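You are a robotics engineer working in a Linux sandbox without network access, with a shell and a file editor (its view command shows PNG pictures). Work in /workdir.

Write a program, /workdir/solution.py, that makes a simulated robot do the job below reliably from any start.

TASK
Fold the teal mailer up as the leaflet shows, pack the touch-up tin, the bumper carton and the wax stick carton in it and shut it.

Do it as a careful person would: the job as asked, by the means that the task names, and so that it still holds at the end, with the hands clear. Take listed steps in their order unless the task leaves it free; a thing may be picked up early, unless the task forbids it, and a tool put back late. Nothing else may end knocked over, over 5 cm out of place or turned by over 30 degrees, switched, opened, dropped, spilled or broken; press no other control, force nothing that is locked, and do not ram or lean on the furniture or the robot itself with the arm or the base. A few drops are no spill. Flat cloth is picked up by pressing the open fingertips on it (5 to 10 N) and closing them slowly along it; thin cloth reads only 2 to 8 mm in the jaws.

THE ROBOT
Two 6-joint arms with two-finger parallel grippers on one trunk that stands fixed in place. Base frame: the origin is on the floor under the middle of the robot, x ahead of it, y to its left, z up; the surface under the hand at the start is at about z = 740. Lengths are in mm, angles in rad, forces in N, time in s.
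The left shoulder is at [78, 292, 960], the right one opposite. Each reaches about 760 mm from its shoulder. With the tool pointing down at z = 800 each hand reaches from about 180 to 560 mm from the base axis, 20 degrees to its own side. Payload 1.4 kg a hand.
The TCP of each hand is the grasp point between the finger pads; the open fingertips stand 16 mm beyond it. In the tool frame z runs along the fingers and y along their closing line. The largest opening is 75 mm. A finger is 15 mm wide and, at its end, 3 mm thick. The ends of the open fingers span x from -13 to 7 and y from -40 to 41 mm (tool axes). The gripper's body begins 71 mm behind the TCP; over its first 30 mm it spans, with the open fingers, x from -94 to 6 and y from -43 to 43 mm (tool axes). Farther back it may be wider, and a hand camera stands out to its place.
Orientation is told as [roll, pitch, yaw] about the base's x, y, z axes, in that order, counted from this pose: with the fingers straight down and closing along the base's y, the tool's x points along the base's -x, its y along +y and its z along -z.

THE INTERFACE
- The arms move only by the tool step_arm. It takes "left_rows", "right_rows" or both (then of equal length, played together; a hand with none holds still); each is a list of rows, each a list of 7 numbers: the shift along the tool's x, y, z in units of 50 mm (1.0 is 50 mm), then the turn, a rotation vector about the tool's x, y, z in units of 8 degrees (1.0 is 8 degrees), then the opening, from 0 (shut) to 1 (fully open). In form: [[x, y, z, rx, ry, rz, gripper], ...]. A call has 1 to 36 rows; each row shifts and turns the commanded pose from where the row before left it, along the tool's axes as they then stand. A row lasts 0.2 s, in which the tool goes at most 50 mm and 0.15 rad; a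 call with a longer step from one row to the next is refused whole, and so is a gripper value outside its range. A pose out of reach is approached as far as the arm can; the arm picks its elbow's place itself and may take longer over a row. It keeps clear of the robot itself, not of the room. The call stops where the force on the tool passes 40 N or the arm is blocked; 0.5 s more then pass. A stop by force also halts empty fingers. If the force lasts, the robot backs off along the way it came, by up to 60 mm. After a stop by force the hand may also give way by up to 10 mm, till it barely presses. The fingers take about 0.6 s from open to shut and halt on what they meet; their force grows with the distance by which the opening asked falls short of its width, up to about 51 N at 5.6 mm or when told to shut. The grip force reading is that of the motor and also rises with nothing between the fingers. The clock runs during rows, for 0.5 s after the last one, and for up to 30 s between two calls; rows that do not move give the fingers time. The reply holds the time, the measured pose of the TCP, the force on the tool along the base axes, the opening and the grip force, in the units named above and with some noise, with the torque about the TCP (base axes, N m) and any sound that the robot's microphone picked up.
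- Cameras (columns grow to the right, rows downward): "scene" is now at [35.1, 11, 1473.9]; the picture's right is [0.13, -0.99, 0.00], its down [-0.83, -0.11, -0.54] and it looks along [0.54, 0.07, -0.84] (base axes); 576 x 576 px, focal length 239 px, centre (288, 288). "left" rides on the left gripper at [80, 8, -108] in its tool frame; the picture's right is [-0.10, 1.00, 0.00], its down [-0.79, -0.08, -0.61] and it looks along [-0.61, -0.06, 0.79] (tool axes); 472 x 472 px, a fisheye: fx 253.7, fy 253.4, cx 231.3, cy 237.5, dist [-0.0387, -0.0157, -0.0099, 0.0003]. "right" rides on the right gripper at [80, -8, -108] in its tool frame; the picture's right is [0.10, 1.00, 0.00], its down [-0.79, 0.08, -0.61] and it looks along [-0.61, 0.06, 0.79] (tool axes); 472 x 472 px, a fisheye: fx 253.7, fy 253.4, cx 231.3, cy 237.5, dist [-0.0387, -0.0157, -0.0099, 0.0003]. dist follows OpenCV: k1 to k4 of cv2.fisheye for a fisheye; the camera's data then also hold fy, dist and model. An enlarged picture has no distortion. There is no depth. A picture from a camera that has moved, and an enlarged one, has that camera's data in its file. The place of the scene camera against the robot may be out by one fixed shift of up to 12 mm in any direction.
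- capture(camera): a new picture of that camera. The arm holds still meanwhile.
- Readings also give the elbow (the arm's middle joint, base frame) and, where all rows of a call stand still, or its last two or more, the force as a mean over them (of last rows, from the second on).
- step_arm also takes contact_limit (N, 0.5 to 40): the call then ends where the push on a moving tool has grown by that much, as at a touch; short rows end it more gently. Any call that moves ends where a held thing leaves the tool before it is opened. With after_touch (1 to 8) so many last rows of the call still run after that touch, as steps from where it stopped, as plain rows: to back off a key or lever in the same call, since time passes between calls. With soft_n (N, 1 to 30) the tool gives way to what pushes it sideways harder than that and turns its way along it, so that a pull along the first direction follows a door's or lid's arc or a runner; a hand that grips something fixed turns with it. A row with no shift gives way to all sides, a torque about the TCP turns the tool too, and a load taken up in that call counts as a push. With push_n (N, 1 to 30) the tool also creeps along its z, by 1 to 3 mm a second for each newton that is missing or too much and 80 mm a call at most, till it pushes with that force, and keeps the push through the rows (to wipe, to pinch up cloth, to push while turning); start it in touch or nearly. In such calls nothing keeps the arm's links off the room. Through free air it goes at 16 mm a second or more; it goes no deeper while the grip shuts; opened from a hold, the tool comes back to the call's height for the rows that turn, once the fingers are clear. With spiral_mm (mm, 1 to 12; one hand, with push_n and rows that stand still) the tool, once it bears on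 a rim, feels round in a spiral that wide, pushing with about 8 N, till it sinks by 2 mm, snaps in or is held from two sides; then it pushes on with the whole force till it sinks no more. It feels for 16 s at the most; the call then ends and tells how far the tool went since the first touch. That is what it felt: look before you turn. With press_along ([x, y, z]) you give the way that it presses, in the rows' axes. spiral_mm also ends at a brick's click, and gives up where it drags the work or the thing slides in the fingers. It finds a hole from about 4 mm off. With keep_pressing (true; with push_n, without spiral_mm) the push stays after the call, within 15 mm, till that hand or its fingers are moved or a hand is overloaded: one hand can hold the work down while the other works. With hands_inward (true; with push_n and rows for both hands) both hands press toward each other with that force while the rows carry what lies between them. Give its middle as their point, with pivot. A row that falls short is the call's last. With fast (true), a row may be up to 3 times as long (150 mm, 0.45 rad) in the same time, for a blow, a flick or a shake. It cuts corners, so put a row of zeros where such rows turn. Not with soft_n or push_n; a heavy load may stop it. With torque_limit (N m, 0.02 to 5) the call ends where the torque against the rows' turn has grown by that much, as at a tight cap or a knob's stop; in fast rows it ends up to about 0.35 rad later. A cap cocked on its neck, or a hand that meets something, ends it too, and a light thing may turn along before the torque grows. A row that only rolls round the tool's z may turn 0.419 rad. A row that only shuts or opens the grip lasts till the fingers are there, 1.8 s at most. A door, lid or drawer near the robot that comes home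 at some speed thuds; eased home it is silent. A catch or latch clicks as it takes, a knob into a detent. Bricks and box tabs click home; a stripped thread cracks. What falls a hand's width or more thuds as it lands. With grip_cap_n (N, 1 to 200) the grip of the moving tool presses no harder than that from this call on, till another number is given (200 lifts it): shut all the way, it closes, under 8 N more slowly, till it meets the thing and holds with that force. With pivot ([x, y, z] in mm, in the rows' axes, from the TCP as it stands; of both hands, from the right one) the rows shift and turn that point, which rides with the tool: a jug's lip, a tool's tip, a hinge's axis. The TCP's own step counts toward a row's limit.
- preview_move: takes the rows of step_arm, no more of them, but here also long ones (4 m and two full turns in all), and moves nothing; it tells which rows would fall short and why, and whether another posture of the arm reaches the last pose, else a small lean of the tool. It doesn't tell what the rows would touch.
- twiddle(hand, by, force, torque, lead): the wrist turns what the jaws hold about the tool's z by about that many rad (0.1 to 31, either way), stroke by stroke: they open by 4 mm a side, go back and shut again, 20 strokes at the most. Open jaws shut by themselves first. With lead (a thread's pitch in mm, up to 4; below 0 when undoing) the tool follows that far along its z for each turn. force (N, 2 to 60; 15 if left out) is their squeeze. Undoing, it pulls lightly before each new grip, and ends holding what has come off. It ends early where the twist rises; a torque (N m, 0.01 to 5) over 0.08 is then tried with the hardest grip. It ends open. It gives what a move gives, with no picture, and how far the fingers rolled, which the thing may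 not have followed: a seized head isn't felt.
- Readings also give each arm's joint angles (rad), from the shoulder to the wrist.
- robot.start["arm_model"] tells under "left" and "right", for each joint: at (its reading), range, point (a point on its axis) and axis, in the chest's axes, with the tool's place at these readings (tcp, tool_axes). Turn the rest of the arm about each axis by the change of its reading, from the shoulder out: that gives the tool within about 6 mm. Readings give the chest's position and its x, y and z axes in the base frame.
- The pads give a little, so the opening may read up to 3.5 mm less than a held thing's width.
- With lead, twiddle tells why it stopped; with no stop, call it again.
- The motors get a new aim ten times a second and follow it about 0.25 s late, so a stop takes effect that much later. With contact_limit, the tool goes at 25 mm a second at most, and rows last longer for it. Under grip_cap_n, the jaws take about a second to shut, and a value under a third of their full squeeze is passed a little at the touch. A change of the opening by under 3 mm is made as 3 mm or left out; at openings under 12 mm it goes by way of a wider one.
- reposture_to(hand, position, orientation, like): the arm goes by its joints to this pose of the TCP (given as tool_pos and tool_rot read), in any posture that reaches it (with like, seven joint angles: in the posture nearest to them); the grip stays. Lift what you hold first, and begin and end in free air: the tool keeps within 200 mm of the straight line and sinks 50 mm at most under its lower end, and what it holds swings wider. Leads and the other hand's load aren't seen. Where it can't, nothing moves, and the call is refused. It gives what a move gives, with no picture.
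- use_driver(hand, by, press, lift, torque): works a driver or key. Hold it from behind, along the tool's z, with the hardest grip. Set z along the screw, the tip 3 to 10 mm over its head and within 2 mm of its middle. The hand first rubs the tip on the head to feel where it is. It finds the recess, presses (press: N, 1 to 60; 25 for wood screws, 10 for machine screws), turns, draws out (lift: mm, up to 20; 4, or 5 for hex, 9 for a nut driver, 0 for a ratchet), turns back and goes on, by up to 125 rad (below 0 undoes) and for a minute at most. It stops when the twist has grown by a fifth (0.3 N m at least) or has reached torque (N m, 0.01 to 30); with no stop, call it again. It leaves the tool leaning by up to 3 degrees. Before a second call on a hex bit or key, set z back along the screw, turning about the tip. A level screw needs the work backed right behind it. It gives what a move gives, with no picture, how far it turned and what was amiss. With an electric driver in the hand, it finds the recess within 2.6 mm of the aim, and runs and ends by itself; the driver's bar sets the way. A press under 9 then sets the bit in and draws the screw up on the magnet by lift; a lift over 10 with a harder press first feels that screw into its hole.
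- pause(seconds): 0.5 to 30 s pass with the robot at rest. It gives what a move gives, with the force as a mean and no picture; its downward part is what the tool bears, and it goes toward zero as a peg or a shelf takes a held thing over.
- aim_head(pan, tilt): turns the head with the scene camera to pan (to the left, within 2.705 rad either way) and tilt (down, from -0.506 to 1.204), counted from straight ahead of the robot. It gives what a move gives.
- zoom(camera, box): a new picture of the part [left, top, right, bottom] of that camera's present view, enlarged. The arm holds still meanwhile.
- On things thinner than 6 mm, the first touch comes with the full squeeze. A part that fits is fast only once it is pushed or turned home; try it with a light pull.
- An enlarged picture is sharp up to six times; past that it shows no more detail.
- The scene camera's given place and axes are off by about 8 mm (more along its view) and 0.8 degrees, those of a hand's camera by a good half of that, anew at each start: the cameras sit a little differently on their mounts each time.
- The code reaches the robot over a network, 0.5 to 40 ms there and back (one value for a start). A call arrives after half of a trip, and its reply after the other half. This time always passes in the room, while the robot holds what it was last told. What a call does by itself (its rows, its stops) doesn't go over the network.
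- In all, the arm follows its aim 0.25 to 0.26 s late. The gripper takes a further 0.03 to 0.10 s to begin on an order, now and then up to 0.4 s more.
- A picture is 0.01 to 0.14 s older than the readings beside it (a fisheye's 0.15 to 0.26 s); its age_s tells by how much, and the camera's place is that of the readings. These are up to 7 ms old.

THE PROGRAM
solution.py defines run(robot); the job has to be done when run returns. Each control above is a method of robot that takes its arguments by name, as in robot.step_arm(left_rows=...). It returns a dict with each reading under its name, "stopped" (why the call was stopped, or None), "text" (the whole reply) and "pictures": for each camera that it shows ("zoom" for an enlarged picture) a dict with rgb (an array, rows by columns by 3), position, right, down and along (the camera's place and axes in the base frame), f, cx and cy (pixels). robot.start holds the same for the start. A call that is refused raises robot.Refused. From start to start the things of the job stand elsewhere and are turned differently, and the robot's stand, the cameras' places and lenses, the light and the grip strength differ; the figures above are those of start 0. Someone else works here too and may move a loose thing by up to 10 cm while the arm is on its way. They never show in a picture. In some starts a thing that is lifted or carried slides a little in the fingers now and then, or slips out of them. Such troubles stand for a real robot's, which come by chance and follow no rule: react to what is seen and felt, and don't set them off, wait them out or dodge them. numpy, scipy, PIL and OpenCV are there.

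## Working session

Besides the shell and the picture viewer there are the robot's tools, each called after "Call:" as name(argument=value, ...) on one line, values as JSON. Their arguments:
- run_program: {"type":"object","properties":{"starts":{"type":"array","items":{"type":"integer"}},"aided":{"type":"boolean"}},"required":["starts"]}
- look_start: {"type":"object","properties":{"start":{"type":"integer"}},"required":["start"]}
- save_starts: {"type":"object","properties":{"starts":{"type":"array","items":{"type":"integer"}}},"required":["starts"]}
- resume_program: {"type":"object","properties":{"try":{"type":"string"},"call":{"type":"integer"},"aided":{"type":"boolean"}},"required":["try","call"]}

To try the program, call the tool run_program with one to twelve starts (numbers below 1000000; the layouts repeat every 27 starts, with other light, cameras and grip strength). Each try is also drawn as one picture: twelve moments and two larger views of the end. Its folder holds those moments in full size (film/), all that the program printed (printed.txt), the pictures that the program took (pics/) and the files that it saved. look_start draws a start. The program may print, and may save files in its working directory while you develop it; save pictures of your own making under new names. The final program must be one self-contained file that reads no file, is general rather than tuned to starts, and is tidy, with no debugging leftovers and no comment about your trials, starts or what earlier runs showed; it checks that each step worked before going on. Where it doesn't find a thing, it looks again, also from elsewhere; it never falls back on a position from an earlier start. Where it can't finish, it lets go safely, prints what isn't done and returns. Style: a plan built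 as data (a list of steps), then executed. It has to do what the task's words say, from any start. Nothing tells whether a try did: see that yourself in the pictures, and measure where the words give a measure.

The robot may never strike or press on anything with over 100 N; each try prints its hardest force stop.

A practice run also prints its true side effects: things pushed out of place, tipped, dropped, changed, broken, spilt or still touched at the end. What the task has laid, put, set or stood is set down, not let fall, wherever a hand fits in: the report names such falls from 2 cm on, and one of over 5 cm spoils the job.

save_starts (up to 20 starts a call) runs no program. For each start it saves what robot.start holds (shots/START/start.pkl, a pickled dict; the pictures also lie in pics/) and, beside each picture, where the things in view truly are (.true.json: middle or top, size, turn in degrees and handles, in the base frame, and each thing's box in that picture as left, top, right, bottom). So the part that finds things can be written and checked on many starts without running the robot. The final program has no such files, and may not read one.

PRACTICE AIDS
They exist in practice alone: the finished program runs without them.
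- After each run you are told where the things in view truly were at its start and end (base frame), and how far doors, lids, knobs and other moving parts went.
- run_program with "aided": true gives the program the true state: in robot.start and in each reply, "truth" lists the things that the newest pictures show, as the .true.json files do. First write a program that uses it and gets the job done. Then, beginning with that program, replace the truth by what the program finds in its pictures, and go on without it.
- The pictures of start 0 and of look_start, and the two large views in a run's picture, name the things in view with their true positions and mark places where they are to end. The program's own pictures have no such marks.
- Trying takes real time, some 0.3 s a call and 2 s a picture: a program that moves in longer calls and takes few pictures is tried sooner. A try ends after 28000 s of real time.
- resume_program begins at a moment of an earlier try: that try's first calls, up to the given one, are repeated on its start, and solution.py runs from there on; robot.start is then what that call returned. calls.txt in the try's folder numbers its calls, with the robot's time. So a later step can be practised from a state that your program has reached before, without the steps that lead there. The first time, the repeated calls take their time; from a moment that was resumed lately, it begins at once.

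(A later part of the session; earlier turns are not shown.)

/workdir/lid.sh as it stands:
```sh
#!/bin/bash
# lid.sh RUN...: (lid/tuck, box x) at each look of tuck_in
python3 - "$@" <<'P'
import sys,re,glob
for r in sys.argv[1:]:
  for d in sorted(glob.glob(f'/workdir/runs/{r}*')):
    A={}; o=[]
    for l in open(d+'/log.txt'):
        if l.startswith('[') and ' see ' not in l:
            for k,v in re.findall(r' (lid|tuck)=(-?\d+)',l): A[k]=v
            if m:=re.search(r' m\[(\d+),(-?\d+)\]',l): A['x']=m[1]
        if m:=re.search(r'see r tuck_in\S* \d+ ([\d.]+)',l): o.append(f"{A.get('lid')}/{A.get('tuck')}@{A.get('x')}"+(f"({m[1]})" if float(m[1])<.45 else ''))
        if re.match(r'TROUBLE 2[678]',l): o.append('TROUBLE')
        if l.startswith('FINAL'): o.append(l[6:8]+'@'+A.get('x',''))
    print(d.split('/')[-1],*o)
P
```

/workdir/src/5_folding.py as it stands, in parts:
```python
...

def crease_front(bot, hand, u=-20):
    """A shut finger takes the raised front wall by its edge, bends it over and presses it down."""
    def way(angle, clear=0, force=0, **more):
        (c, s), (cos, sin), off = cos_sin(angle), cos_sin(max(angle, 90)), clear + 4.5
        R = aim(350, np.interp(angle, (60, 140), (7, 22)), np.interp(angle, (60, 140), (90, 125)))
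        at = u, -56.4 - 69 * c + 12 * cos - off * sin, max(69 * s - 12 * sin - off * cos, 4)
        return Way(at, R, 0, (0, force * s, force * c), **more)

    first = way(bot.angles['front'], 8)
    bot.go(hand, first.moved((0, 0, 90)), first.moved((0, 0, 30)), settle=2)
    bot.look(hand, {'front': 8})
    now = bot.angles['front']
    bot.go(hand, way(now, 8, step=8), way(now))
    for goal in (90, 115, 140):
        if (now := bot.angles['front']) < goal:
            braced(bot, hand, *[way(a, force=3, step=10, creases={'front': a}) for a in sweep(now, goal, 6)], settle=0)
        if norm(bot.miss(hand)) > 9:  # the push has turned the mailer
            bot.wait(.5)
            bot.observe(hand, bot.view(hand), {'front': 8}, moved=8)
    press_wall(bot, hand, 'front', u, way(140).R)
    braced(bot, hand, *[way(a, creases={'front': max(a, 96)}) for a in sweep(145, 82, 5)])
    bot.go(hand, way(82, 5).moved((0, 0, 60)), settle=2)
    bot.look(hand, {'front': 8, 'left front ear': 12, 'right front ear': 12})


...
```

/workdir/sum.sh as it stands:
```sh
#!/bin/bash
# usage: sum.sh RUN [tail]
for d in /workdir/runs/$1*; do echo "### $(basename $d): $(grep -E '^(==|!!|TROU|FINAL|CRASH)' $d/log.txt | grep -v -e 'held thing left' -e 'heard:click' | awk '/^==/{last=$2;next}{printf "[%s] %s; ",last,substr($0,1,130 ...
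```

Call:
run_program(starts=[61,62,64,68,69,70,71,72], aided=true)

```text
start 61: the program ran to its end; ended at 1027 s after 602 calls; force stops 0; side effects: none; picture: runs/121_start61/film.png
truly, at the start (base frame, mm): teal mailer middle [358.0, 160.0, 741.0], turned -87.0 degrees; touch-up tin middle [506.0, 486.0, 751.0], turned 120.0 degrees; teal mailer inside top [362.0, 161.0, 743.0], turned -87.0 degrees; bumper carton middle [511.0, -163.0, 750.0], turned -87.0 degrees; wax stick carton middle [586.0, -21.0, 749.0], turned -147.0 degrees; teal mailer left outer wall middle [350.0, 298.0, 741.0], turned to -0.0 degrees (shut 90.0, open 0.0); teal mailer left wall top middle [348.0, 336.0, 741.0], turned to 0.0 degrees (shut 90.0, open 0.0); teal mailer left inner wall middle [345.0, 373.0, 741.0], turned to 0.0 degrees (shut 90.0, open 0.0); teal mailer left front ear middle [261.0, 280.0, 741.0], turned to -0.0 degrees (shut 90.0, open 0.0); teal mailer left back ear middle [440.0, 291.0, 741.0], turned to 0.0 degrees (shut 90.0, open 0.0); teal mailer front wall middle [268.0, 155.0, 741.0], turned to 0.0 degrees (shut 90.0, open 0.0); teal mailer back wall middle [449.0, 166.0, 741.0], turned to -0.0 degrees (shut 90.0, open 0.0); teal mailer left lid wing middle [531.0, 289.0, 741.0], turned to 0.0 degrees (shut 90.0, open 0.0); teal mailer lid middle [538.0, 171.0, 741.0], turned to -0.0 degrees (shut 90.0, open 0.0); teal mailer right front ear middle [276.0, 30.0, 741.0], turned to -0.0 degrees (shut 90.0, open 0.0); teal mailer right outer wall middle [366.0, 23.0, 741.0], turned to -0.0 degrees (shut 90.0, open 0.0)
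truly, at the end (base frame, mm): teal mailer middle [404.0, -1.0, 741.0], turned -92.0 degrees; touch-up tin middle [402.0, 52.0, 754.0], turned 96.0 degrees; teal mailer inside top [408.0, -1.0, 743.0], turned -92.0 degrees; bumper carton middle [402.0, -15.0, 753.0], turned 179.0 degrees; wax stick carton middle [396.0, -70.0, 752.0], turned 180.0 degrees; teal mailer left wall top middle [406.0, 99.0, 811.0], turned to 80.9 degrees (shut 90.0, open 0.0); teal mailer left front ear middle [375.0, 100.0, 775.0], turned to 89.5 degrees (shut 90.0, open 0.0); teal mailer right wall top middle [401.0, -101.0, 811.0], turned to 80.9 degrees (shut 90.0, open 0.0); teal mailer right front ear middle [369.0, -100.0, 775.0], turned to 89.5 degrees (shut 90.0, open 0.0); teal mailer left outer wall middle [407.0, 102.0, 776.0], turned to 89.7 degrees (shut 90.0, open 0.0); teal mailer right outer wall middle [401.0, -104.0, 776.0], turned to 89.7 degrees (shut 90.0, open 0.0); teal mailer left inner wall middle [406.0, 95.0, 778.0], turned to 98.4 degrees (shut 90.0, open 0.0); teal mailer right inner wall middle [401.0, -97.0, 778.0], turned to 98.5 degrees (shut 90.0, open 0.0); teal mailer left lid wing middle [408.0, 91.0, 783.0], turned to 90.6 degrees (shut 90.0, open 0.0); teal mailer right lid wing middle [403.0, -90.0, 783.0], turned to 95.8 degrees (shut 90.0, open 0.0)
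truly, parts that move: teal mailer left outer wall turns from 90 (shut) to 0 (open) degrees: -0 at the start, -3.4 to 90.4 on the way, 89.7 at the end; teal mailer left wall top turns from 90 (shut) to 0 (open) degrees: 0 at the start, -0.9 to 99.4 on the way, 80.9 at the end; teal mailer left inner wall turns from 90 (shut) to 0 (open) degrees: 0 at the start, 0 to 109 on the way, 98.4 at the end; teal mailer left front ear turns from 90 (shut) to 0 (open) degrees: -0 at the start, -78.4 to 158.5 on the way, 89.5 at the end; teal mailer left back ear turns from 90 (shut) to 0 (open) degrees: 0 at the start, -77.7 to 154.1 on the way, 89.5 at the end; teal mailer front wall turns from 90 (shut) to 0 (open) degrees: 0 at the start, 0 to 162.7 on the way, 89.4 at the end; teal mailer back wall turns from 90 (shut) to 0 (open) degrees: -0 at the start, -0 to 162.2 on the way, 90.9 at the end; teal mailer left lid wing turns from 90 (shut) to 0 (open) degrees: 0 at the start, 0 to 163.6 on the way, 90.6 at the end

start 62: the program ran to its end; ended at 1179 s after 685 calls; force stops 0; side effects: none; picture: runs/121_start62/film.png
truly, at the start (base frame, mm): teal mailer middle [523.0, 59.0, 741.0], turned 59.0 degrees; touch-up tin middle [547.0, 517.0, 751.0], turned -33.0 degrees; teal mailer inside top [519.0, 61.0, 743.0], turned 59.0 degrees; bumper carton middle [380.0, -231.0, 750.0], turned -100.0 degrees; wax stick carton middle [605.0, -267.0, 749.0], turned 40.0 degrees; teal mailer tuck flap middle [295.0, 197.0, 741.0], turned to -0.0 degrees (shut 90.0, open 0.0); teal mailer lid middle [368.0, 153.0, 741.0], turned to -0.0 degrees (shut 90.0, open 0.0); teal mailer right lid wing middle [429.0, 253.0, 741.0], turned to 0.0 degrees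 (shut 90.0, open 0.0); teal mailer back wall middle [445.0, 106.0, 741.0], turned to -0.0 degrees (shut 90.0, open 0.0); teal mailer left lid wing middle [308.0, 52.0, 741.0], turned to 0.0 degrees (shut 90.0, open 0.0); teal mailer right back ear middle [511.0, 213.0, 741.0], turned to 0.0 degrees (shut 90.0, open 0.0); teal mailer left back ear middle [381.0, -1.0, 741.0], turned to 0.0 degrees (shut 90.0, open 0.0); teal mailer right outer wall middle [594.0, 177.0, 741.0], turned to -0.0 degrees (shut 90.0, open 0.0); teal mailer right wall top middle [614.0, 210.0, 741.0], turned to 0.0 degrees (shut 90.0, open 0.0); teal mailer left outer wall middle [451.0, -59.0, 741.0], turned to -0.0 degrees (shut 90.0, open 0.0); teal mailer right inner wall middle [633.0, 242.0, 741.0], turned to 0.0 degrees (shut 90.0, open 0.0)
truly, at the end (base frame, mm): teal mailer middle [432.0, -1.0, 741.0], turned -87.0 degrees; touch-up tin middle [423.0, 52.0, 754.0], turned -54.0 degrees; teal mailer inside top [436.0, -1.0, 743.0], turned -87.0 degrees; bumper carton middle [439.0, -16.0, 753.0], turned -176.0 degrees; wax stick carton middle [438.0, -68.0, 752.0], turned 3.0 degrees; teal mailer right front ear middle [406.0, -102.0, 775.0], turned to 89.5 degrees (shut 90.0, open 0.0); teal mailer right wall top middle [438.0, -101.0, 811.0], turned to 80.7 degrees (shut 90.0, open 0.0); teal mailer left wall top middle [427.0, 99.0, 811.0], turned to 80.6 degrees (shut 90.0, open 0.0); teal mailer left front ear middle [395.0, 97.0, 775.0], turned to 89.5 degrees (shut 90.0, open 0.0); teal mailer left outer wall middle [427.0, 103.0, 776.0], turned to 89.7 degrees (shut 90.0, open 0.0); teal mailer right outer wall middle [438.0, -104.0, 776.0], turned to 89.7 degrees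 (shut 90.0, open 0.0); teal mailer right inner wall middle [438.0, -97.0, 778.0], turned to 98.6 degrees (shut 90.0, open 0.0); teal mailer left inner wall middle [427.0, 95.0, 778.0], turned to 98.7 degrees (shut 90.0, open 0.0); teal mailer left lid wing middle [429.0, 90.0, 783.0], turned to 91.9 degrees (shut 90.0, open 0.0); teal mailer right lid wing middle [439.0, -89.0, 783.0], turned to 97.1 degrees (shut 90.0, open 0.0)
truly, parts that move: teal mailer tuck flap turns from 90 (shut) to 0 (open) degrees: -0 at the start, -0.4 to 114.9 on the way, 88.1 at the end; teal mailer lid turns from 90 (shut) to 0 (open) degrees: -0 at the start, -5.1 to 91.5 on the way, 91.5 at the end; teal mailer right lid wing turns from 90 (shut) to 0 (open) degrees: 0 at the start, -26.9 to 169.2 on the way, 97.1 at the end; teal mailer back wall turns from 90 (shut) to 0 (open) degrees: -0 at the start, -0.1 to 162 on the way, 90.9 at the end; teal mailer left lid wing turns from 90 (shut) to 0 (open) degrees: 0 at the start, 0 to 165.2 on the way, 91.9 at the end; teal mailer right back ear turns from 90 (shut) to 0 (open) degrees: 0 at the start, -77 to 166.2 on the way, 89.6 at the end; teal mailer left back ear turns from 90 (shut) to 0 (open) degrees: 0 at the start, -77 to 155 on the way, 89.5 at the end; teal mailer right outer wall turns from 90 (shut) to 0 (open) degrees: -0 at the start, -0 to 90.5 on the way, 89.7 at the end
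Trouble in the step "raise the back wall": the wing is not between the fingers.

start 64: the program ran to its end; ended at 986 s after 566 calls; force stops 0; side effects: none; picture: runs/121_start64/film.png
truly, at the start (base frame, mm): teal mailer middle [319.0, 81.0, 741.0], turned -74.0 degrees; touch-up tin middle [418.0, 450.0, 751.0], turned 75.0 degrees; teal mailer inside top [323.0, 82.0, 743.0], turned -74.0 degrees; bumper carton middle [340.0, -258.0, 750.0], turned -55.0 degrees; wax stick carton middle [598.0, -184.0, 749.0], turned -23.0 degrees; teal mailer left back ear middle [371.0, 226.0, 741.0], turned to 0.0 degrees (shut 90.0, open 0.0); teal mailer right wall top middle [366.0, -88.0, 741.0], turned to 0.0 degrees (shut 90.0, open 0.0); teal mailer right inner wall middle [376.0, -124.0, 741.0], turned to 0.0 degrees (shut 90.0, open 0.0); teal mailer right front ear middle [266.0, -63.0, 741.0], turned to -0.0 degrees (shut 90.0, open 0.0); teal mailer left outer wall middle [282.0, 214.0, 741.0], turned to -0.0 degrees (shut 90.0, open 0.0); teal mailer right outer wall middle [356.0, -52.0, 741.0], turned to -0.0 degrees (shut 90.0, open 0.0); teal mailer left wall top middle [271.0, 251.0, 741.0], turned to 0.0 degrees (shut 90.0, open 0.0); teal mailer back wall middle [407.0, 106.0, 741.0], turned to -0.0 degrees (shut 90.0, open 0.0); teal mailer left lid wing middle [461.0, 243.0, 741.0], turned to 0.0 degrees (shut 90.0, open 0.0); teal mailer left inner wall middle [261.0, 286.0, 741.0], turned to 0.0 degrees (shut 90.0, open 0.0); teal mailer left front ear middle [199.0, 178.0, 741.0], turned to -0.0 degrees (shut 90.0, open 0.0)
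truly, at the end (base frame, mm): teal mailer middle [416.0, -1.0, 741.0], turned -91.0 degrees; touch-up tin middle [422.0, 49.0, 754.0], turned 51.0 degrees; teal mailer inside top [420.0, -1.0, 743.0], turned -91.0 degrees; bumper carton middle [422.0, -13.0, 753.0], turned -1.0 degrees; wax stick carton middle [408.0, -67.0, 752.0], turned 0.0 degrees; teal mailer right wall top middle [415.0, -101.0, 811.0], turned to 81.0 degrees (shut 90.0, open 0.0); teal mailer left wall top middle [418.0, 99.0, 811.0], turned to 80.9 degrees (shut 90.0, open 0.0); teal mailer left front ear middle [386.0, 99.0, 775.0], turned to 89.5 degrees (shut 90.0, open 0.0); teal mailer right front ear middle [383.0, -101.0, 775.0], turned to 89.5 degrees (shut 90.0, open 0.0); teal mailer right outer wall middle [415.0, -105.0, 776.0], turned to 89.7 degrees (shut 90.0, open 0.0); teal mailer left outer wall middle [418.0, 102.0, 776.0], turned to 89.7 degrees (shut 90.0, open 0.0); teal mailer right inner wall middle [415.0, -97.0, 778.0], turned to 98.4 degrees (shut 90.0, open 0.0); teal mailer left inner wall middle [418.0, 95.0, 778.0], turned to 98.4 degrees (shut 90.0, open 0.0); teal mailer right lid wing middle [417.0, -91.0, 783.0], turned to 95.6 degrees (shut 90.0, open 0.0); teal mailer left lid wing middle [419.0, 87.0, 783.0], turned to 98.1 degrees (shut 90.0, open 0.0)
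truly, parts that move: teal mailer left back ear turns from 90 (shut) to 0 (open) degrees: 0 at the start, -77.2 to 154.2 on the way, 89.5 at the end; teal mailer right wall top turns from 90 (shut) to 0 (open) degrees: 0 at the start, -0.2 to 99.4 on the way, 81 at the end; teal mailer right inner wall turns from 90 (shut) to 0 (open) degrees: 0 at the start, 0 to 105.7 on the way, 98.4 at the end; teal mailer right front ear turns from 90 (shut) to 0 (open) degrees: -0 at the start, -77.9 to 157.3 on the way, 89.5 at the end; teal mailer left outer wall turns from 90 (shut) to 0 (open) degrees: -0 at the start, -3.2 to 90.4 on the way, 89.7 at the end; teal mailer right outer wall turns from 90 (shut) to 0 (open) degrees: -0 at the start, -0.5 to 90.4 on the way, 89.7 at the end; teal mailer left wall top turns from 90 (shut) to 0 (open) degrees: 0 at the start, -0.8 to 99 on the way, 80.9 at the end; teal mailer back wall turns from 90 (shut) to 0 (open) degrees: -0 at the start, -0 to 162.1 on the way, 90.9 at the end

start 68: the program ran to its end; ended at 1079 s after 645 calls; force stops 0; side effects: none; picture: runs/121_start68/film.png
truly, at the start (base frame, mm): teal mailer middle [449.0, -102.0, 741.0], turned -111.0 degrees; touch-up tin middle [422.0, 200.0, 751.0], turned 8.0 degrees; teal mailer inside top [453.0, -103.0, 743.0], turned -111.0 degrees; bumper carton middle [680.0, -373.0, 750.0], turned -11.0 degrees; wax stick carton middle [492.0, -407.0, 749.0], turned 117.0 degrees; teal mailer front wall middle [365.0, -69.0, 741.0], turned to 0.0 degrees (shut 90.0, open 0.0); teal mailer left front ear middle [411.0, 47.0, 741.0], turned to -0.0 degrees (shut 90.0, open 0.0); teal mailer right inner wall middle [373.0, -300.0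, 741.0], turned to 0.0 degrees (shut 90.0, open 0.0); teal mailer right front ear middle [321.0, -186.0, 741.0], turned to -0.0 degrees (shut 90.0, open 0.0); teal mailer right wall top middle [386.0, -266.0, 741.0], turned to 0.0 degrees (shut 90.0, open 0.0); teal mailer right outer wall middle [400.0, -230.0, 741.0], turned to -0.0 degrees (shut 90.0, open 0.0); teal mailer left outer wall middle [499.0, 27.0, 741.0], turned to -0.0 degrees (shut 90.0, open 0.0); teal mailer left wall top middle [512.0, 63.0, 741.0], turned to 0.0 degrees (shut 90.0, open 0.0); teal mailer left inner wall middle [526.0, 97.0, 741.0], turned to 0.0 degrees (shut 90.0, open 0.0); teal mailer right back ear middle [488.0, -250.0, 741.0], turned to 0.0 degrees (shut 90.0, open 0.0); teal mailer back wall middle [535.0, -134.0, 741.0], turned to -0.0 degrees (shut 90.0, open 0.0)
truly, at the end (base frame, mm): teal mailer middle [385.0, -4.0, 741.0], turned -90.0 degrees; touch-up tin middle [389.0, 49.0, 754.0], turned 23.0 degrees; teal mailer inside top [389.0, -4.0, 743.0], turned -90.0 degrees; bumper carton middle [384.0, -18.0, 753.0], turned 0.0 degrees; wax stick carton middle [378.0, -69.0, 752.0], turned -180.0 degrees; teal mailer right wall top middle [384.0, -104.0, 811.0], turned to 80.6 degrees (shut 90.0, open 0.0); teal mailer right front ear middle [353.0, -104.0, 775.0], turned to 89.5 degrees (shut 90.0, open 0.0); teal mailer left wall top middle [386.0, 96.0, 811.0], turned to 81.0 degrees (shut 90.0, open 0.0); teal mailer left front ear middle [354.0, 96.0, 775.0], turned to 89.5 degrees (shut 90.0, open 0.0); teal mailer right outer wall middle [384.0, -107.0, 776.0], turned to 89.7 degrees (shut 90.0, open 0.0); teal mailer left outer wall middle [386.0, 100.0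, 776.0], turned to 89.7 degrees (shut 90.0, open 0.0); teal mailer right inner wall middle [384.0, -100.0, 778.0], turned to 98.8 degrees (shut 90.0, open 0.0); teal mailer right lid wing middle [386.0, -94.0, 783.0], turned to 94.7 degrees (shut 90.0, open 0.0); teal mailer left inner wall middle [386.0, 93.0, 778.0], turned to 98.3 degrees (shut 90.0, open 0.0); teal mailer left lid wing middle [387.0, 87.0, 783.0], turned to 92.1 degrees (shut 90.0, open 0.0)
truly, parts that move: teal mailer front wall turns from 90 (shut) to 0 (open) degrees: 0 at the start, 0 to 162.4 on the way, 89.4 at the end; teal mailer left front ear turns from 90 (shut) to 0 (open) degrees: -0 at the start, -77.3 to 158.2 on the way, 89.5 at the end; teal mailer right inner wall turns from 90 (shut) to 0 (open) degrees: 0 at the start, -0.1 to 106.5 on the way, 98.8 at the end; teal mailer right front ear turns from 90 (shut) to 0 (open) degrees: -0 at the start, -77.3 to 158.7 on the way, 89.5 at the end; teal mailer right wall top turns from 90 (shut) to 0 (open) degrees: 0 at the start, -0.6 to 99.6 on the way, 80.6 at the end; teal mailer right outer wall turns from 90 (shut) to 0 (open) degrees: -0 at the start, -0 to 90.4 on the way, 89.7 at the end; teal mailer left outer wall turns from 90 (shut) to 0 (open) degrees: -0 at the start, -3 to 90.4 on the way, 89.7 at the end; teal mailer left wall top turns from 90 (shut) to 0 (open) degrees: 0 at the start, -0.9 to 99.1 on the way, 81 at the end
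Trouble in the step "push the right wing out of the way": it does not look right.

start 69: the program ran to its end; ended at 1002 s after 582 calls; force stops 0; side effects: none; picture: runs/121_start69/film.png
truly, at the start (base frame, mm): teal mailer middle [389.0, -37.0, 741.0], turned -123.0 degrees; touch-up tin middle [487.0, 276.0, 751.0], turned 172.0 degrees; teal mailer inside top [392.0, -39.0, 743.0], turned -123.0 degrees; bumper carton middle [357.0, -299.0, 750.0], turned -69.0 degrees; wax stick carton middle [556.0, -313.0, 749.0], turned 72.0 degrees; teal mailer right wall top middle [293.0, -184.0, 741.0], turned to 0.0 degrees (shut 90.0, open 0.0); teal mailer right outer wall middle [314.0, -153.0, 741.0], turned to -0.0 degrees (shut 90.0, open 0.0); teal mailer right back ear middle [396.0, -191.0, 741.0], turned to 0.0 degrees (shut 90.0, open 0.0); teal mailer right inner wall middle [273.0, -216.0, 741.0], turned to 0.0 degrees (shut 90.0, open 0.0); teal mailer right lid wing middle [476.0, -234.0, 741.0], turned to 0.0 degrees (shut 90.0, open 0.0); teal mailer right front ear middle [245.0, -93.0, 741.0], turned to -0.0 degrees (shut 90.0, open 0.0); teal mailer back wall middle [465.0, -87.0, 741.0], turned to -0.0 degrees (shut 90.0, open 0.0); teal mailer lid middle [540.0, -135.0, 741.0], turned to -0.0 degrees (shut 90.0, open 0.0); teal mailer front wall middle [313.0, 13.0, 741.0], turned to 0.0 degrees (shut 90.0, open 0.0); teal mailer tuck flap middle [612.0, -182.0, 741.0], turned to -0.0 degrees (shut 90.0, open 0.0); teal mailer left back ear middle [532.0, 19.0, 741.0], turned to 0.0 degrees (shut 90.0, open 0.0)
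truly, at the end (base frame, mm): teal mailer middle [420.0, 0.0, 741.0], turned -92.0 degrees; touch-up tin middle [421.0, 50.0, 754.0], turned 175.0 degrees; teal mailer inside top [424.0, -1.0, 743.0], turned -92.0 degrees; bumper carton middle [417.0, -11.0, 753.0], turned -1.0 degrees; wax stick carton middle [416.0, -64.0, 752.0], turned -1.0 degrees; teal mailer left wall top middle [423.0, 100.0, 811.0], turned to 81.2 degrees (shut 90.0, open 0.0); teal mailer right wall top middle [417.0, -101.0, 811.0], turned to 80.2 degrees (shut 90.0, open 0.0); teal mailer right front ear middle [385.0, -100.0, 775.0], turned to 89.5 degrees (shut 90.0, open 0.0); teal mailer left outer wall middle [423.0, 103.0, 776.0], turned to 89.7 degrees (shut 90.0, open 0.0); teal mailer right outer wall middle [417.0, -104.0, 776.0], turned to 89.7 degrees (shut 90.0, open 0.0); teal mailer left inner wall middle [423.0, 96.0, 778.0], turned to 98.1 degrees (shut 90.0, open 0.0); teal mailer right inner wall middle [417.0, -97.0, 778.0], turned to 99.1 degrees (shut 90.0, open 0.0); teal mailer left lid wing middle [424.0, 88.0, 783.0], turned to 98.2 degrees (shut 90.0, open 0.0); teal mailer right lid wing middle [419.0, -90.0, 783.0], turned to 96.1 degrees (shut 90.0, open 0.0)
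truly, parts that move: teal mailer right wall top turns from 90 (shut) to 0 (open) degrees: 0 at the start, -0.9 to 99.3 on the way, 80.2 at the end; teal mailer right outer wall turns from 90 (shut) to 0 (open) degrees: -0 at the start, -0.2 to 90.5 on the way, 89.7 at the end; teal mailer right back ear turns from 90 (shut) to 0 (open) degrees: 0 at the start, -77.6 to 160.3 on the way, 89.5 at the end; teal mailer right inner wall turns from 90 (shut) to 0 (open) degrees: 0 at the start, -0.3 to 109.9 on the way, 99.1 at the end; teal mailer right lid wing turns from 90 (shut) to 0 (open) degrees: 0 at the start, -21 to 167.6 on the way, 96.1 at the end; teal mailer right front ear turns from 90 (shut) to 0 (open) degrees: -0 at the start, -78.1 to 159.8 on the way, 89.5 at the end; teal mailer back wall turns from 90 (shut) to 0 (open) degrees: -0 at the start, -0 to 162.2 on the way, 90.9 at the end; teal mailer lid turns from 90 (shut) to 0 (open) degrees: -0 at the start, -4.9 to 91.5 on the way, 91.5 at the end

start 70: the program ran to its end; ended at 1011 s after 584 calls; force stops 0; side effects: none; picture: runs/121_start70/film.png
truly, at the start (base frame, mm): teal mailer middle [328.0, -144.0, 741.0], turned -65.0 degrees; touch-up tin middle [466.0, 159.0, 751.0], turned -12.0 degrees; teal mailer inside top [332.0, -143.0, 743.0], turned -65.0 degrees; bumper carton middle [490.0, -431.0, 750.0], turned -93.0 degrees; wax stick carton middle [641.0, -254.0, 749.0], turned 66.0 degrees; teal mailer right front ear middle [301.0, -296.0, 741.0], turned to -0.0 degrees (shut 90.0, open 0.0); teal mailer left wall top middle [253.0, 15.0, 741.0], turned to 0.0 degrees (shut 90.0, open 0.0); teal mailer left inner wall middle [237.0, 48.0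, 741.0], turned to 0.0 degrees (shut 90.0, open 0.0); teal mailer left outer wall middle [269.0, -19.0, 741.0], turned to -0.0 degrees (shut 90.0, open 0.0); teal mailer right outer wall middle [387.0, -269.0, 741.0], turned to -0.0 degrees (shut 90.0, open 0.0); teal mailer left back ear middle [356.0, 7.0, 741.0], turned to 0.0 degrees (shut 90.0, open 0.0); teal mailer right wall top middle [404.0, -303.0, 741.0], turned to 0.0 degrees (shut 90.0, open 0.0); teal mailer right inner wall middle [419.0, -337.0, 741.0], turned to 0.0 degrees (shut 90.0, open 0.0); teal mailer front wall middle [246.0, -183.0, 741.0], turned to 0.0 degrees (shut 90.0, open 0.0); teal mailer left front ear middle [194.0, -70.0, 741.0], turned to -0.0 degrees (shut 90.0, open 0.0); teal mailer right back ear middle [463.0, -219.0, 741.0], turned to 0.0 degrees (shut 90.0, open 0.0)
truly, at the end (base frame, mm): teal mailer middle [430.0, -5.0, 741.0], turned -91.0 degrees; touch-up tin middle [433.0, 49.0, 754.0], turned 6.0 degrees; teal mailer inside top [434.0, -5.0, 743.0], turned -91.0 degrees; bumper carton middle [430.0, -19.0, 753.0], turned -1.0 degrees; wax stick carton middle [429.0, -69.0, 752.0], turned -2.0 degrees; teal mailer right wall top middle [428.0, -105.0, 811.0], turned to 80.7 degrees (shut 90.0, open 0.0); teal mailer right front ear middle [397.0, -105.0, 775.0], turned to 89.5 degrees (shut 90.0, open 0.0); teal mailer left front ear middle [401.0, 95.0, 775.0], turned to 89.5 degrees (shut 90.0, open 0.0); teal mailer left wall top middle [433.0, 95.0, 811.0], turned to 80.8 degrees (shut 90.0, open 0.0); teal mailer right outer wall middle [428.0, -109.0, 776.0], turned to 89.7 degrees (shut 90.0, open 0.0); teal mailer left outer wall middle [433.0, 98.0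, 776.0], turned to 89.7 degrees (shut 90.0, open 0.0); teal mailer right inner wall middle [428.0, -102.0, 778.0], turned to 98.6 degrees (shut 90.0, open 0.0); teal mailer left inner wall middle [433.0, 91.0, 778.0], turned to 98.5 degrees (shut 90.0, open 0.0); teal mailer right lid wing middle [430.0, -95.0, 783.0], turned to 95.1 degrees (shut 90.0, open 0.0); teal mailer left lid wing middle [434.0, 84.0, 783.0], turned to 96.3 degrees (shut 90.0, open 0.0)
truly, parts that move: teal mailer right front ear turns from 90 (shut) to 0 (open) degrees: -0 at the start, -77.8 to 158.1 on the way, 89.5 at the end; teal mailer left wall top turns from 90 (shut) to 0 (open) degrees: 0 at the start, -0.8 to 98.8 on the way, 80.8 at the end; teal mailer left inner wall turns from 90 (shut) to 0 (open) degrees: 0 at the start, 0 to 109.9 on the way, 98.5 at the end; teal mailer left outer wall turns from 90 (shut) to 0 (open) degrees: -0 at the start, -3.8 to 90.4 on the way, 89.7 at the end; teal mailer right outer wall turns from 90 (shut) to 0 (open) degrees: -0 at the start, -0.5 to 90.7 on the way, 89.7 at the end; teal mailer left back ear turns from 90 (shut) to 0 (open) degrees: 0 at the start, -78.8 to 155.3 on the way, 89.5 at the end; teal mailer right wall top turns from 90 (shut) to 0 (open) degrees: 0 at the start, -0.6 to 99.4 on the way, 80.7 at the end; teal mailer right inner wall turns from 90 (shut) to 0 (open) degrees: 0 at the start, -0.1 to 105.4 on the way, 98.6 at the end

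start 71: the program ran to its end; ended at 1040 s after 589 calls; force stops 0; side effects: none; picture: runs/121_start71/film.png
truly, at the start (base frame, mm): teal mailer middle [399.0, -69.0, 741.0], turned -78.0 degrees; touch-up tin middle [659.0, 185.0, 751.0], turned -17.0 degrees; teal mailer inside top [403.0, -68.0, 743.0], turned -78.0 degrees; bumper carton middle [330.0, -364.0, 750.0], turned -5.0 degrees; wax stick carton middle [627.0, -228.0, 749.0], turned 156.0 degrees; teal mailer left front ear middle [286.0, 35.0, 741.0], turned to -0.0 degrees (shut 90.0, open 0.0); teal mailer left outer wall middle [371.0, 66.0, 741.0], turned to -0.0 degrees (shut 90.0, open 0.0); teal mailer left wall top middle [363.0, 103.0, 741.0], turned to 0.0 degrees (shut 90.0, open 0.0); teal mailer front wall middle [310.0, -87.0, 741.0], turned to 0.0 degrees (shut 90.0, open 0.0); teal mailer left inner wall middle [356.0, 140.0, 741.0], turned to 0.0 degrees (shut 90.0, open 0.0); teal mailer right front ear middle [337.0, -210.0, 741.0], turned to -0.0 degrees (shut 90.0, open 0.0); teal mailer right wall top middle [435.0, -241.0, 741.0], turned to 0.0 degrees (shut 90.0, open 0.0); teal mailer right outer wall middle [427.0, -204.0, 741.0], turned to -0.0 degrees (shut 90.0, open 0.0); teal mailer right inner wall middle [443.0, -277.0, 741.0], turned to 0.0 degrees (shut 90.0, open 0.0); teal mailer left back ear middle [461.0, 72.0, 741.0], turned to 0.0 degrees (shut 90.0, open 0.0); teal mailer right back ear middle [513.0, -173.0, 741.0], turned to 0.0 degrees (shut 90.0, open 0.0)
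truly, at the end (base frame, mm): teal mailer middle [398.0, 0.0, 741.0], turned -88.0 degrees; touch-up tin middle [394.0, 55.0, 754.0], turned 21.0 degrees; teal mailer inside top [402.0, 0.0, 743.0], turned -88.0 degrees; bumper carton middle [398.0, -10.0, 753.0], turned 3.0 degrees; wax stick carton middle [398.0, -64.0, 752.0], turned -178.0 degrees; teal mailer right wall top middle [401.0, -100.0, 811.0], turned to 80.5 degrees (shut 90.0, open 0.0); teal mailer left wall top middle [394.0, 100.0, 811.0], turned to 80.3 degrees (shut 90.0, open 0.0); teal mailer left front ear middle [362.0, 99.0, 775.0], turned to 89.5 degrees (shut 90.0, open 0.0); teal mailer right outer wall middle [401.0, -103.0, 776.0], turned to 89.7 degrees (shut 90.0, open 0.0); teal mailer right inner wall middle [401.0, -96.0, 778.0], turned to 98.8 degrees (shut 90.0, open 0.0); teal mailer left outer wall middle [394.0, 104.0, 776.0], turned to 89.7 degrees (shut 90.0, open 0.0); teal mailer right lid wing middle [403.0, -88.0, 783.0], turned to 97.2 degrees (shut 90.0, open 0.0); teal mailer left inner wall middle [394.0, 97.0, 778.0], turned to 99.0 degrees (shut 90.0, open 0.0); teal mailer left lid wing middle [396.0, 92.0, 783.0], turned to 90.9 degrees (shut 90.0, open 0.0)
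truly, parts that move: teal mailer left front ear turns from 90 (shut) to 0 (open) degrees: -0 at the start, -77.8 to 156.8 on the way, 89.5 at the end; teal mailer left outer wall turns from 90 (shut) to 0 (open) degrees: -0 at the start, -3.2 to 90.4 on the way, 89.7 at the end; teal mailer left wall top turns from 90 (shut) to 0 (open) degrees: 0 at the start, -0.9 to 99.4 on the way, 80.3 at the end; teal mailer front wall turns from 90 (shut) to 0 (open) degrees: 0 at the start, 0 to 162.5 on the way, 89.4 at the end; teal mailer left inner wall turns from 90 (shut) to 0 (open) degrees: 0 at the start, 0 to 109.7 on the way, 99 at the end; teal mailer right front ear turns from 90 (shut) to 0 (open) degrees: -0 at the start, -77.8 to 161.8 on the way, 89.5 at the end; teal mailer right wall top turns from 90 (shut) to 0 (open) degrees: 0 at the start, -0.2 to 99.2 on the way, 80.5 at the end; teal mailer right outer wall turns from 90 (shut) to 0 (open) degrees: -0 at the start, -0.2 to 90.4 on the way, 89.7 at the end

start 72: the program ran to its end; ended at 1070 s after 634 calls; force stops 0; side effects: none; picture: runs/121_start72/film.png
truly, at the start (base frame, mm): teal mailer middle [329.0, -120.0, 741.0], turned -120.0 degrees; touch-up tin middle [567.0, 55.0, 751.0], turned -89.0 degrees; teal mailer inside top [332.0, -122.0, 743.0], turned -120.0 degrees; bumper carton middle [267.0, -418.0, 750.0], turned 179.0 degrees; wax stick carton middle [528.0, -467.0, 749.0], turned -91.0 degrees; teal mailer front wall middle [250.0, -74.0, 741.0], turned to 0.0 degrees (shut 90.0, open 0.0); teal mailer left front ear middle [315.0, 33.0, 741.0], turned to -0.0 degrees (shut 90.0, open 0.0); teal mailer left outer wall middle [398.0,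 -1.0, 741.0], turned to -0.0 degrees (shut 90.0, open 0.0); teal mailer left wall top middle [418.0, 32.0, 741.0], turned to 0.0 degrees (shut 90.0, open 0.0); teal mailer right front ear middle [188.0, -183.0, 741.0], turned to -0.0 degrees (shut 90.0, open 0.0); teal mailer back wall middle [407.0, -166.0, 741.0], turned to -0.0 degrees (shut 90.0, open 0.0); teal mailer left inner wall middle [436.0, 64.0, 741.0], turned to 0.0 degrees (shut 90.0, open 0.0); teal mailer left back ear middle [469.0, -57.0, 741.0], turned to 0.0 degrees (shut 90.0, open 0.0); teal mailer right outer wall middle [259.0, -239.0, 741.0], turned to -0.0 degrees (shut 90.0, open 0.0); teal mailer right inner wall middle [221.0, -304.0, 741.0], turned to 0.0 degrees (shut 90.0, open 0.0); teal mailer right wall top middle [240.0, -272.0, 741.0], turned to 0.0 degrees (shut 90.0, open 0.0)
truly, at the end (base frame, mm): teal mailer middle [381.0, 6.0, 741.0], turned -88.0 degrees; touch-up tin middle [380.0, 59.0, 754.0], turned -65.0 degrees; teal mailer inside top [385.0, 6.0, 743.0], turned -88.0 degrees; bumper carton middle [386.0, -6.0, 753.0], turned -177.0 degrees; wax stick carton middle [385.0, -59.0, 752.0], turned 4.0 degrees; teal mailer left wall top middle [377.0, 106.0, 811.0], turned to 80.9 degrees (shut 90.0, open 0.0); teal mailer left front ear middle [345.0, 105.0, 775.0], turned to 89.5 degrees (shut 90.0, open 0.0); teal mailer left outer wall middle [377.0, 110.0, 776.0], turned to 89.7 degrees (shut 90.0, open 0.0); teal mailer left inner wall middle [377.0, 102.0, 778.0], turned to 98.4 degrees (shut 90.0, open 0.0); teal mailer right wall top middle [385.0, -94.0, 811.0], turned to 80.6 degrees (shut 90.0, open 0.0); teal mailer left lid wing middle [379.0, 97.0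, 783.0], turned to 91.9 degrees (shut 90.0, open 0.0); teal mailer right front ear middle [354.0, -95.0, 775.0], turned to 89.5 degrees (shut 90.0, open 0.0); teal mailer right outer wall middle [386.0, -97.0, 776.0], turned to 89.7 degrees (shut 90.0, open 0.0); teal mailer right inner wall middle [385.0, -90.0, 778.0], turned to 98.7 degrees (shut 90.0, open 0.0); teal mailer right lid wing middle [387.0, -84.0, 783.0], turned to 94.9 degrees (shut 90.0, open 0.0)
truly, parts that move: teal mailer front wall turns from 90 (shut) to 0 (open) degrees: 0 at the start, 0 to 162.4 on the way, 89.4 at the end; teal mailer left front ear turns from 90 (shut) to 0 (open) degrees: -0 at the start, -77.6 to 159.3 on the way, 89.5 at the end; teal mailer left outer wall turns from 90 (shut) to 0 (open) degrees: -0 at the start, -2.6 to 90.4 on the way, 89.7 at the end; teal mailer left wall top turns from 90 (shut) to 0 (open) degrees: 0 at the start, -0.8 to 99.4 on the way, 80.9 at the end; teal mailer right front ear turns from 90 (shut) to 0 (open) degrees: -0 at the start, -77.6 to 158.9 on the way, 89.5 at the end; teal mailer back wall turns from 90 (shut) to 0 (open) degrees: -0 at the start, -0 to 162.1 on the way, 90.9 at the end; teal mailer left inner wall turns from 90 (shut) to 0 (open) degrees: 0 at the start, 0 to 109.9 on the way, 98.4 at the end; teal mailer left back ear turns from 90 (shut) to 0 (open) degrees: 0 at the start, -77.2 to 150.4 on the way, 89.5 at the end
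```

```bash
cd /workdir; ./sum.sh 121; ./lid.sh 121; grep -h "crease_front:1[5-9]" runs/121*/log.txt | grep -v -e "front:1[9]" | cut -c1-100 | sed 's/crease_front//' | paste - - - | cut -c1-220
```

```text
### 121_start61: [28] FINAL ok lid~89 lt=81 lw=91 lid=92 rt=81 rw=96 tuck=88; last: 28
### 121_start62: [3] TROUBLE 3 the wing is not between the fingers; [28] FINAL ok lid~89 lt=81 lw=92 lid=92 rt=81 rw=97 tuck=88; last: 28
### 121_start64: [28] FINAL ok lid~89 lt=81 lw=98 lid=92 rt=81 rw=96 tuck=88; last: 28
### 121_start68: [17] TROUBLE 17 it does not look right; [28] FINAL ok lid~89 lt=81 lw=92 lid=92 rt=81 rw=95 tuck=88; last: 28
### 121_start69: [28] FINAL ok lid~89 lt=81 lw=98 lid=92 rt=80 rw=96 tuck=88; last: 28
### 121_start70: [28] FINAL ok lid~89 lt=81 lw=96 lid=92 rt=81 rw=95 tuck=88; last: 28
### 121_start71: [28] FINAL ok lid~88 lt=80 lw=91 lid=92 rt=80 rw=97 tuck=88; last: 28
### 121_start72: [28] FINAL ok lid~89 lt=81 lw=92 lid=92 rt=81 rw=95 tuck=88; last: 28
121_start61 4/84@399 9/107@399(0.42) 11/115@399 24/115@399 38/115@399 46/115@405 64/106@411 ok@404
121_start62 3/84@427 8/110@427 20/115@426 32/115@427 46/115@429 62/111@437 ok@432
121_start64 3/88@409 6/111@409 17/115@409 30/115@409 43/115@410 57/111@414 64/106@421 ok@416
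121_start68 4/82@402 10/103@402 10/117@402 18/120@402 21/124@390 22/118@387 22/113@386 28/110@386 35/110@386 42/112@386 54/110@388(0.37) 61/108@388 67/105@390 ok@385
121_start69 5/81@410 11/107@410 14/115@412 30/115@412 46/115@416 65/106@425 ok@420
121_start70 3/85@410 8/108@412 11/115@412 24/115@412 39/115@412 53/108@423(0.31) 67/105@435 ok@430
121_start71 3/82@396 8/109@396 21/115@396 34/115@396 48/115@397 67/105@405 ok@398
121_start72 3/84@404 8/109@404 15/120@404 20/122@394 21/119@392 23/118@386 24/112@384 29/111@384 34/111@384 42/113@384 49/113@385(0.44) 59/112@386 63/109@387 ok@381
[202] :15 front=86 li=2 m[395,-4]-90 | r [-15,-64,55] e[5,-4,-2] g0 Fl29	[203] :15 front=108 | r [-15,-41,51] e[5,-5,-2] g0 Fl30	[204] :15 front=135 | r [-15,-20,39] e[5,-5,-1] g0
[287] :15 front=82 m[420,2]-87 | r [-13,-62,56] e[7,-1,-1] g0	[288] :15 front=100 | r [-14,-41,52] e[6,-5,-1] g0	[289] :15 front=128 | r [-16,-19,40] e[4,-4,0] g0
[189] :15 front=86 | r [-17,-64,58] e[3,-3,1] g0	[190] :15 front=109 | r [-17,-40,55] e[3,-3,1] g0	[191] :15 front=134 lfe=0 | r [-17,-19,42] e[3,-3,2] g0
[178] :15 front=88 | r [-16,-61,61] e[4,0,4] g0	[179] :15 front=111 | r [-16,-36,56] e[4,0,2] g0	[180] :15 front=134 | r [-16,-18,42] e[4,-2,2] g0
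[189] :15 front=83 m[408,-3]-91 | r [-23,-65,66] e[-3,-4,9] g0 Fl29	[191] see r :18 181 0.73  [-1.7 -3.6 -0.6]	[192] :15 front=113 | r [-24,-35,58] e[-4,1,4] g0 Fl30
[193] :15 front=135 | r [-24,-15,45] e[-4,0,5] g0 Fl30	[199] :15 front=86 m[404,-7]-90 | r [-17,-63,61] e[3,-3,4] g0	[200] :15 front=110 | r [-17,-38,56] e[3,-2,3] g0
[201] :15 front=134 lfe=0 | r [-17,-17,43] e[3,-1,3] g0	[175] :15 front=84 | r [-17,-66,58] e[3,-5,1] g0 Fl29	[176] :15 front=109 | r [-18,-39,54] e[2,-2,0] g0 Fl29
[177] :15 front=134 | r [-18,-19,41] e[2,-3,1] g0 Fl29	[198] :15 front=85 m[402,-4]-91 | r [-18,-64,61] e[2,-3,4] g0	[199] :15 front=108 | r [-19,-40,56] e[1,-3,3] g0
[200] :15 front=132 | r [-18,-20,42] e[2,-4,2] g0		
```

```bash
cd /workdir; grep -B16 -A22 TROUBLE runs/121_start62/log.txt | cut -c1-150 | grep -v -e withdraw -e let_go -e survey -e "find "; echo; grep -B9 -A26 TROUBLE runs/121_start68/log.txt | cut -c1-170 | grep -v -e withdraw -e let_go -e survey -e "find "; grep -h -A7 "== 17" runs/12[01]*/log.txt | grep "push_wing:1[012]" | cut -c1-120 | head -20
```

```text
[148] lift_edge:24  | r [171,186,100] e[-2,0,1] g75
SAVED 2 148
== 3 raise the back wall
[149] change_hold:3  | r [227,-29,190] e[-3,1,0] g75
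[150] release:1  | l [103,164,89] e[-2,1,2] g50
[151] change_hold:6  | r [226,-30,190] e[-4,0,0] g75
[152] take:1  | l [88,-30,78] e[0,-1,-2] g0
[153] see l take:2 293 0.97  [ 6.3  4.1 -3. ]
[154] take:3  | l [68,-7,20] e[0,1,-2] g0
[155] see l take:4 284 0.98  [ 0.2  0.5 -1.2]
[156] take:5  | l [62,-1,7] e[0,1,-1] g0
[157] take:9 m[321,-2]-87 | l [60,-5,-1] e[0,-5,-3] g0
[158] take_wing:3  | r [174,182,34] e[2,-4,-1] g40
[159] see r take_wing:4 199 0.93  [ 0.7 -2.   1.1]
[160] take_wing:7 m[323,-1]-86 rw=16 | r [111,187,15] e[-4,1,4] g12
[161] take_wing:9  | r [111,187,17] e[-2,1,4] g0
TROUBLE 3 the wing is not between the fingers
RECOVER
[171] locate_mailer:9  | l [191,262,179] e[-3,2,-1] g75 | r [204,259,177] e[-2,-1,-3] g74
[173] see l locate_mailer:15 261 1.0  [-7.5 14.2  3.4]
[173] see r locate_mailer:15 254 0.97  [ 4.4 -1.3  0.8]
rescan
[175] see l locate_mailer:15 262 1.0  [ 2.3 -0.2  1.6]
[175] see r locate_mailer:15 256 0.97  [ 1.8 -0.1  0.5]
[176] change_hold:6  | l [233,-30,189] e[3,0,-1] g75 | r [232,-32,189] e[2,-2,-1] g74
recovered
== 2 lift a wing off the table
[177] change_hold:6  | l [231,-31,190] e[1,-1,0] g75 | r [229,-32,191] e[-1,-2,1] g74
[178] take:1  | l [104,161,86] e[-1,-1,-1] g50
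[179] see l take:2 171 1.0  [-4.4 -1.1 -0.7]
[180] take:3  | l [106,179,22] e[1,-1,-2] g50

[337] take:3  | l [63,-20,22] e[0,-1,-2] g0
[338] see l take:4 94 0.81  [ 0.7  1.4 -0.7]
[339] take:5  | l [59,-20,6] e[2,-2,-3] g0
[340] take:9  | l [56,-20,0] e[1,-2,-2] g0
[341] push_wing:8  | r [115,38,186] e[-13,19,54] g0
[342] see r push_wing:9 169 0.88  [-1.1 -1.3 -1.1]
[343] push_wing:11  | r [118,108,191] e[-16,20,64] g0
[344] push_wing:12  | r [115,49,186] e[-15,19,54] g0
[345] see r push_wing:14 160 0.86  [ 0.5 -0.4 -0.8]
TROUBLE 17 it does not look right
RECOVER
[355] locate_mailer:9  | l [197,333,180] e[-2,1,0] g75 | r [200,332,180] e[-1,0,0] g75
[357] see l locate_mailer:15 148 0.95  [-1.8  4.9  0.3]
[357] see r locate_mailer:15 221 0.88  [-0.7 -1.6  1.4] rfe:87/91 rbe:88/91
rescan rw:17>20/16
[359] see l locate_mailer:15 146 0.95  [-0.1  0.3  0.2] rfe:87/91 rbe:88/91 rw:20/16
[359] see r locate_mailer:15 214 0.86  [-0.2  1.2  1.4] rfe:85/91 rbe:88/91
[360] change_hold:6  | l [233,-29,188] e[3,1,-2] g75 | r [234,-30,188] e[4,0,-2] g75
recovered rfe:85/91
== 17 push the right wing out of the way
[361] change_hold:6  | l [230,-31,190] e[0,-1,0] g75 | r [231,-30,190] e[1,0,0] g75
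[362] take:1  | l [87,-23,105] e[0,-1,0] g0
[363] see l take:2 165 0.82  [ 0.4 -2.   0.4] rfe:85/91 rbe:88/91
[364] take:3  | l [64,-18,21] e[2,1,-3] g0
[365] see l take:4 90 0.8  [ 1.2  0.4 -0.9] rfe:85/91 rbe:88/91
[366] take:5  | l [59,-19,7] e[2,-1,-1] g0
[367] take:9  | l [56,-21,0] e[1,-3,-2] g0
[368] push_wing:8  | r [127,20,132] e[0,-3,0] g0
```

```bash
cd /workdir; awk '/^== 16/{on=1} /^\[337\]/{on=0} on' runs/121_start68/log.txt | tail -24 | cut -c1-200; grep -h '^!!' runs/12[01]*/log.txt | sed -E 's/^!! [0-9]+ +//; s/row [0-9]+/row N/' | cut -c1-100 | sort | uniq -c | sort -rn | head
```

```text
[316] roll_side:12 li=98 lt=73 | l [98,-5,33] e[-2,3,3] g15
[317] roll_side:13  | l [98,-5,33] e[-2,3,3] g14
[318] roll_side:15  | l [98,-6,30] e[-2,2,4] g14
[319] roll_side:15 m[403,-3]-91 | l [97,-7,26] e[-3,1,4] g15
[320] roll_side:15 li=99 | l [97,-7,16] e[-3,1,-3] g16
[321] roll_side:19  | l [98,-4,18] e[-2,4,2] g16
[322] roll_side:20 m[403,-2]-91 | l [97,-5,16] e[-3,3,0] g16
!! 323 stopped in row 2 (left hand): the held thing left the tool
[324] roll_side:12 li=106 lt=70 | l [100,-8,29] e[0,0,-1] g13
[325] roll_side:13 lt=74 m[402,-2]-91 | l [101,-8,30] e[1,0,0] g9
[326] roll_side:15 li=105 | l [101,-10,27] e[1,-2,1] g9
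!! 327  heard:click, click
[327] roll_side:15 li=100 lt=80 m[403,-2]-91 | l [100,-11,25] e[0,-3,3] g9
[328] roll_side:19  | l [101,-9,28] e[1,-1,3] g9
[329] roll_side:20 li=99 | l [101,-9,28] e[1,-1,3] g16
[330] roll_side:25  | l [98,-10,28] e[-1,-2,0] g24
[331] roll_side:26  | l [98,-46,103] e[-1,2,3] g24
SAVED 16 331
== 17 push the right wing out of the way
[332] change_hold:3  | l [232,-21,188] e[2,9,-2] g24
[333] release:1  | r [74,3,159] e[-17,25,54] g0
[334] change_hold:6  | l [231,-30,190] e[1,0,0] g24
[335] take:1  | l [86,-22,104] e[-1,1,-1] g0
[336] see l take:2 163 0.81  [ 2.5  1.  -0.4]
     32 heard:click, click
     13 stopped in row N (right hand): the held thing left the tool
      9 stopped in row N (left hand): the held thing left the tool
      1 the left forearm leant on something, up to 6 N:
      1 the left forearm leant on something, up to 5 N:
      1 stopped in row N (right hand): FORCE (the readings are from after the stop)
```

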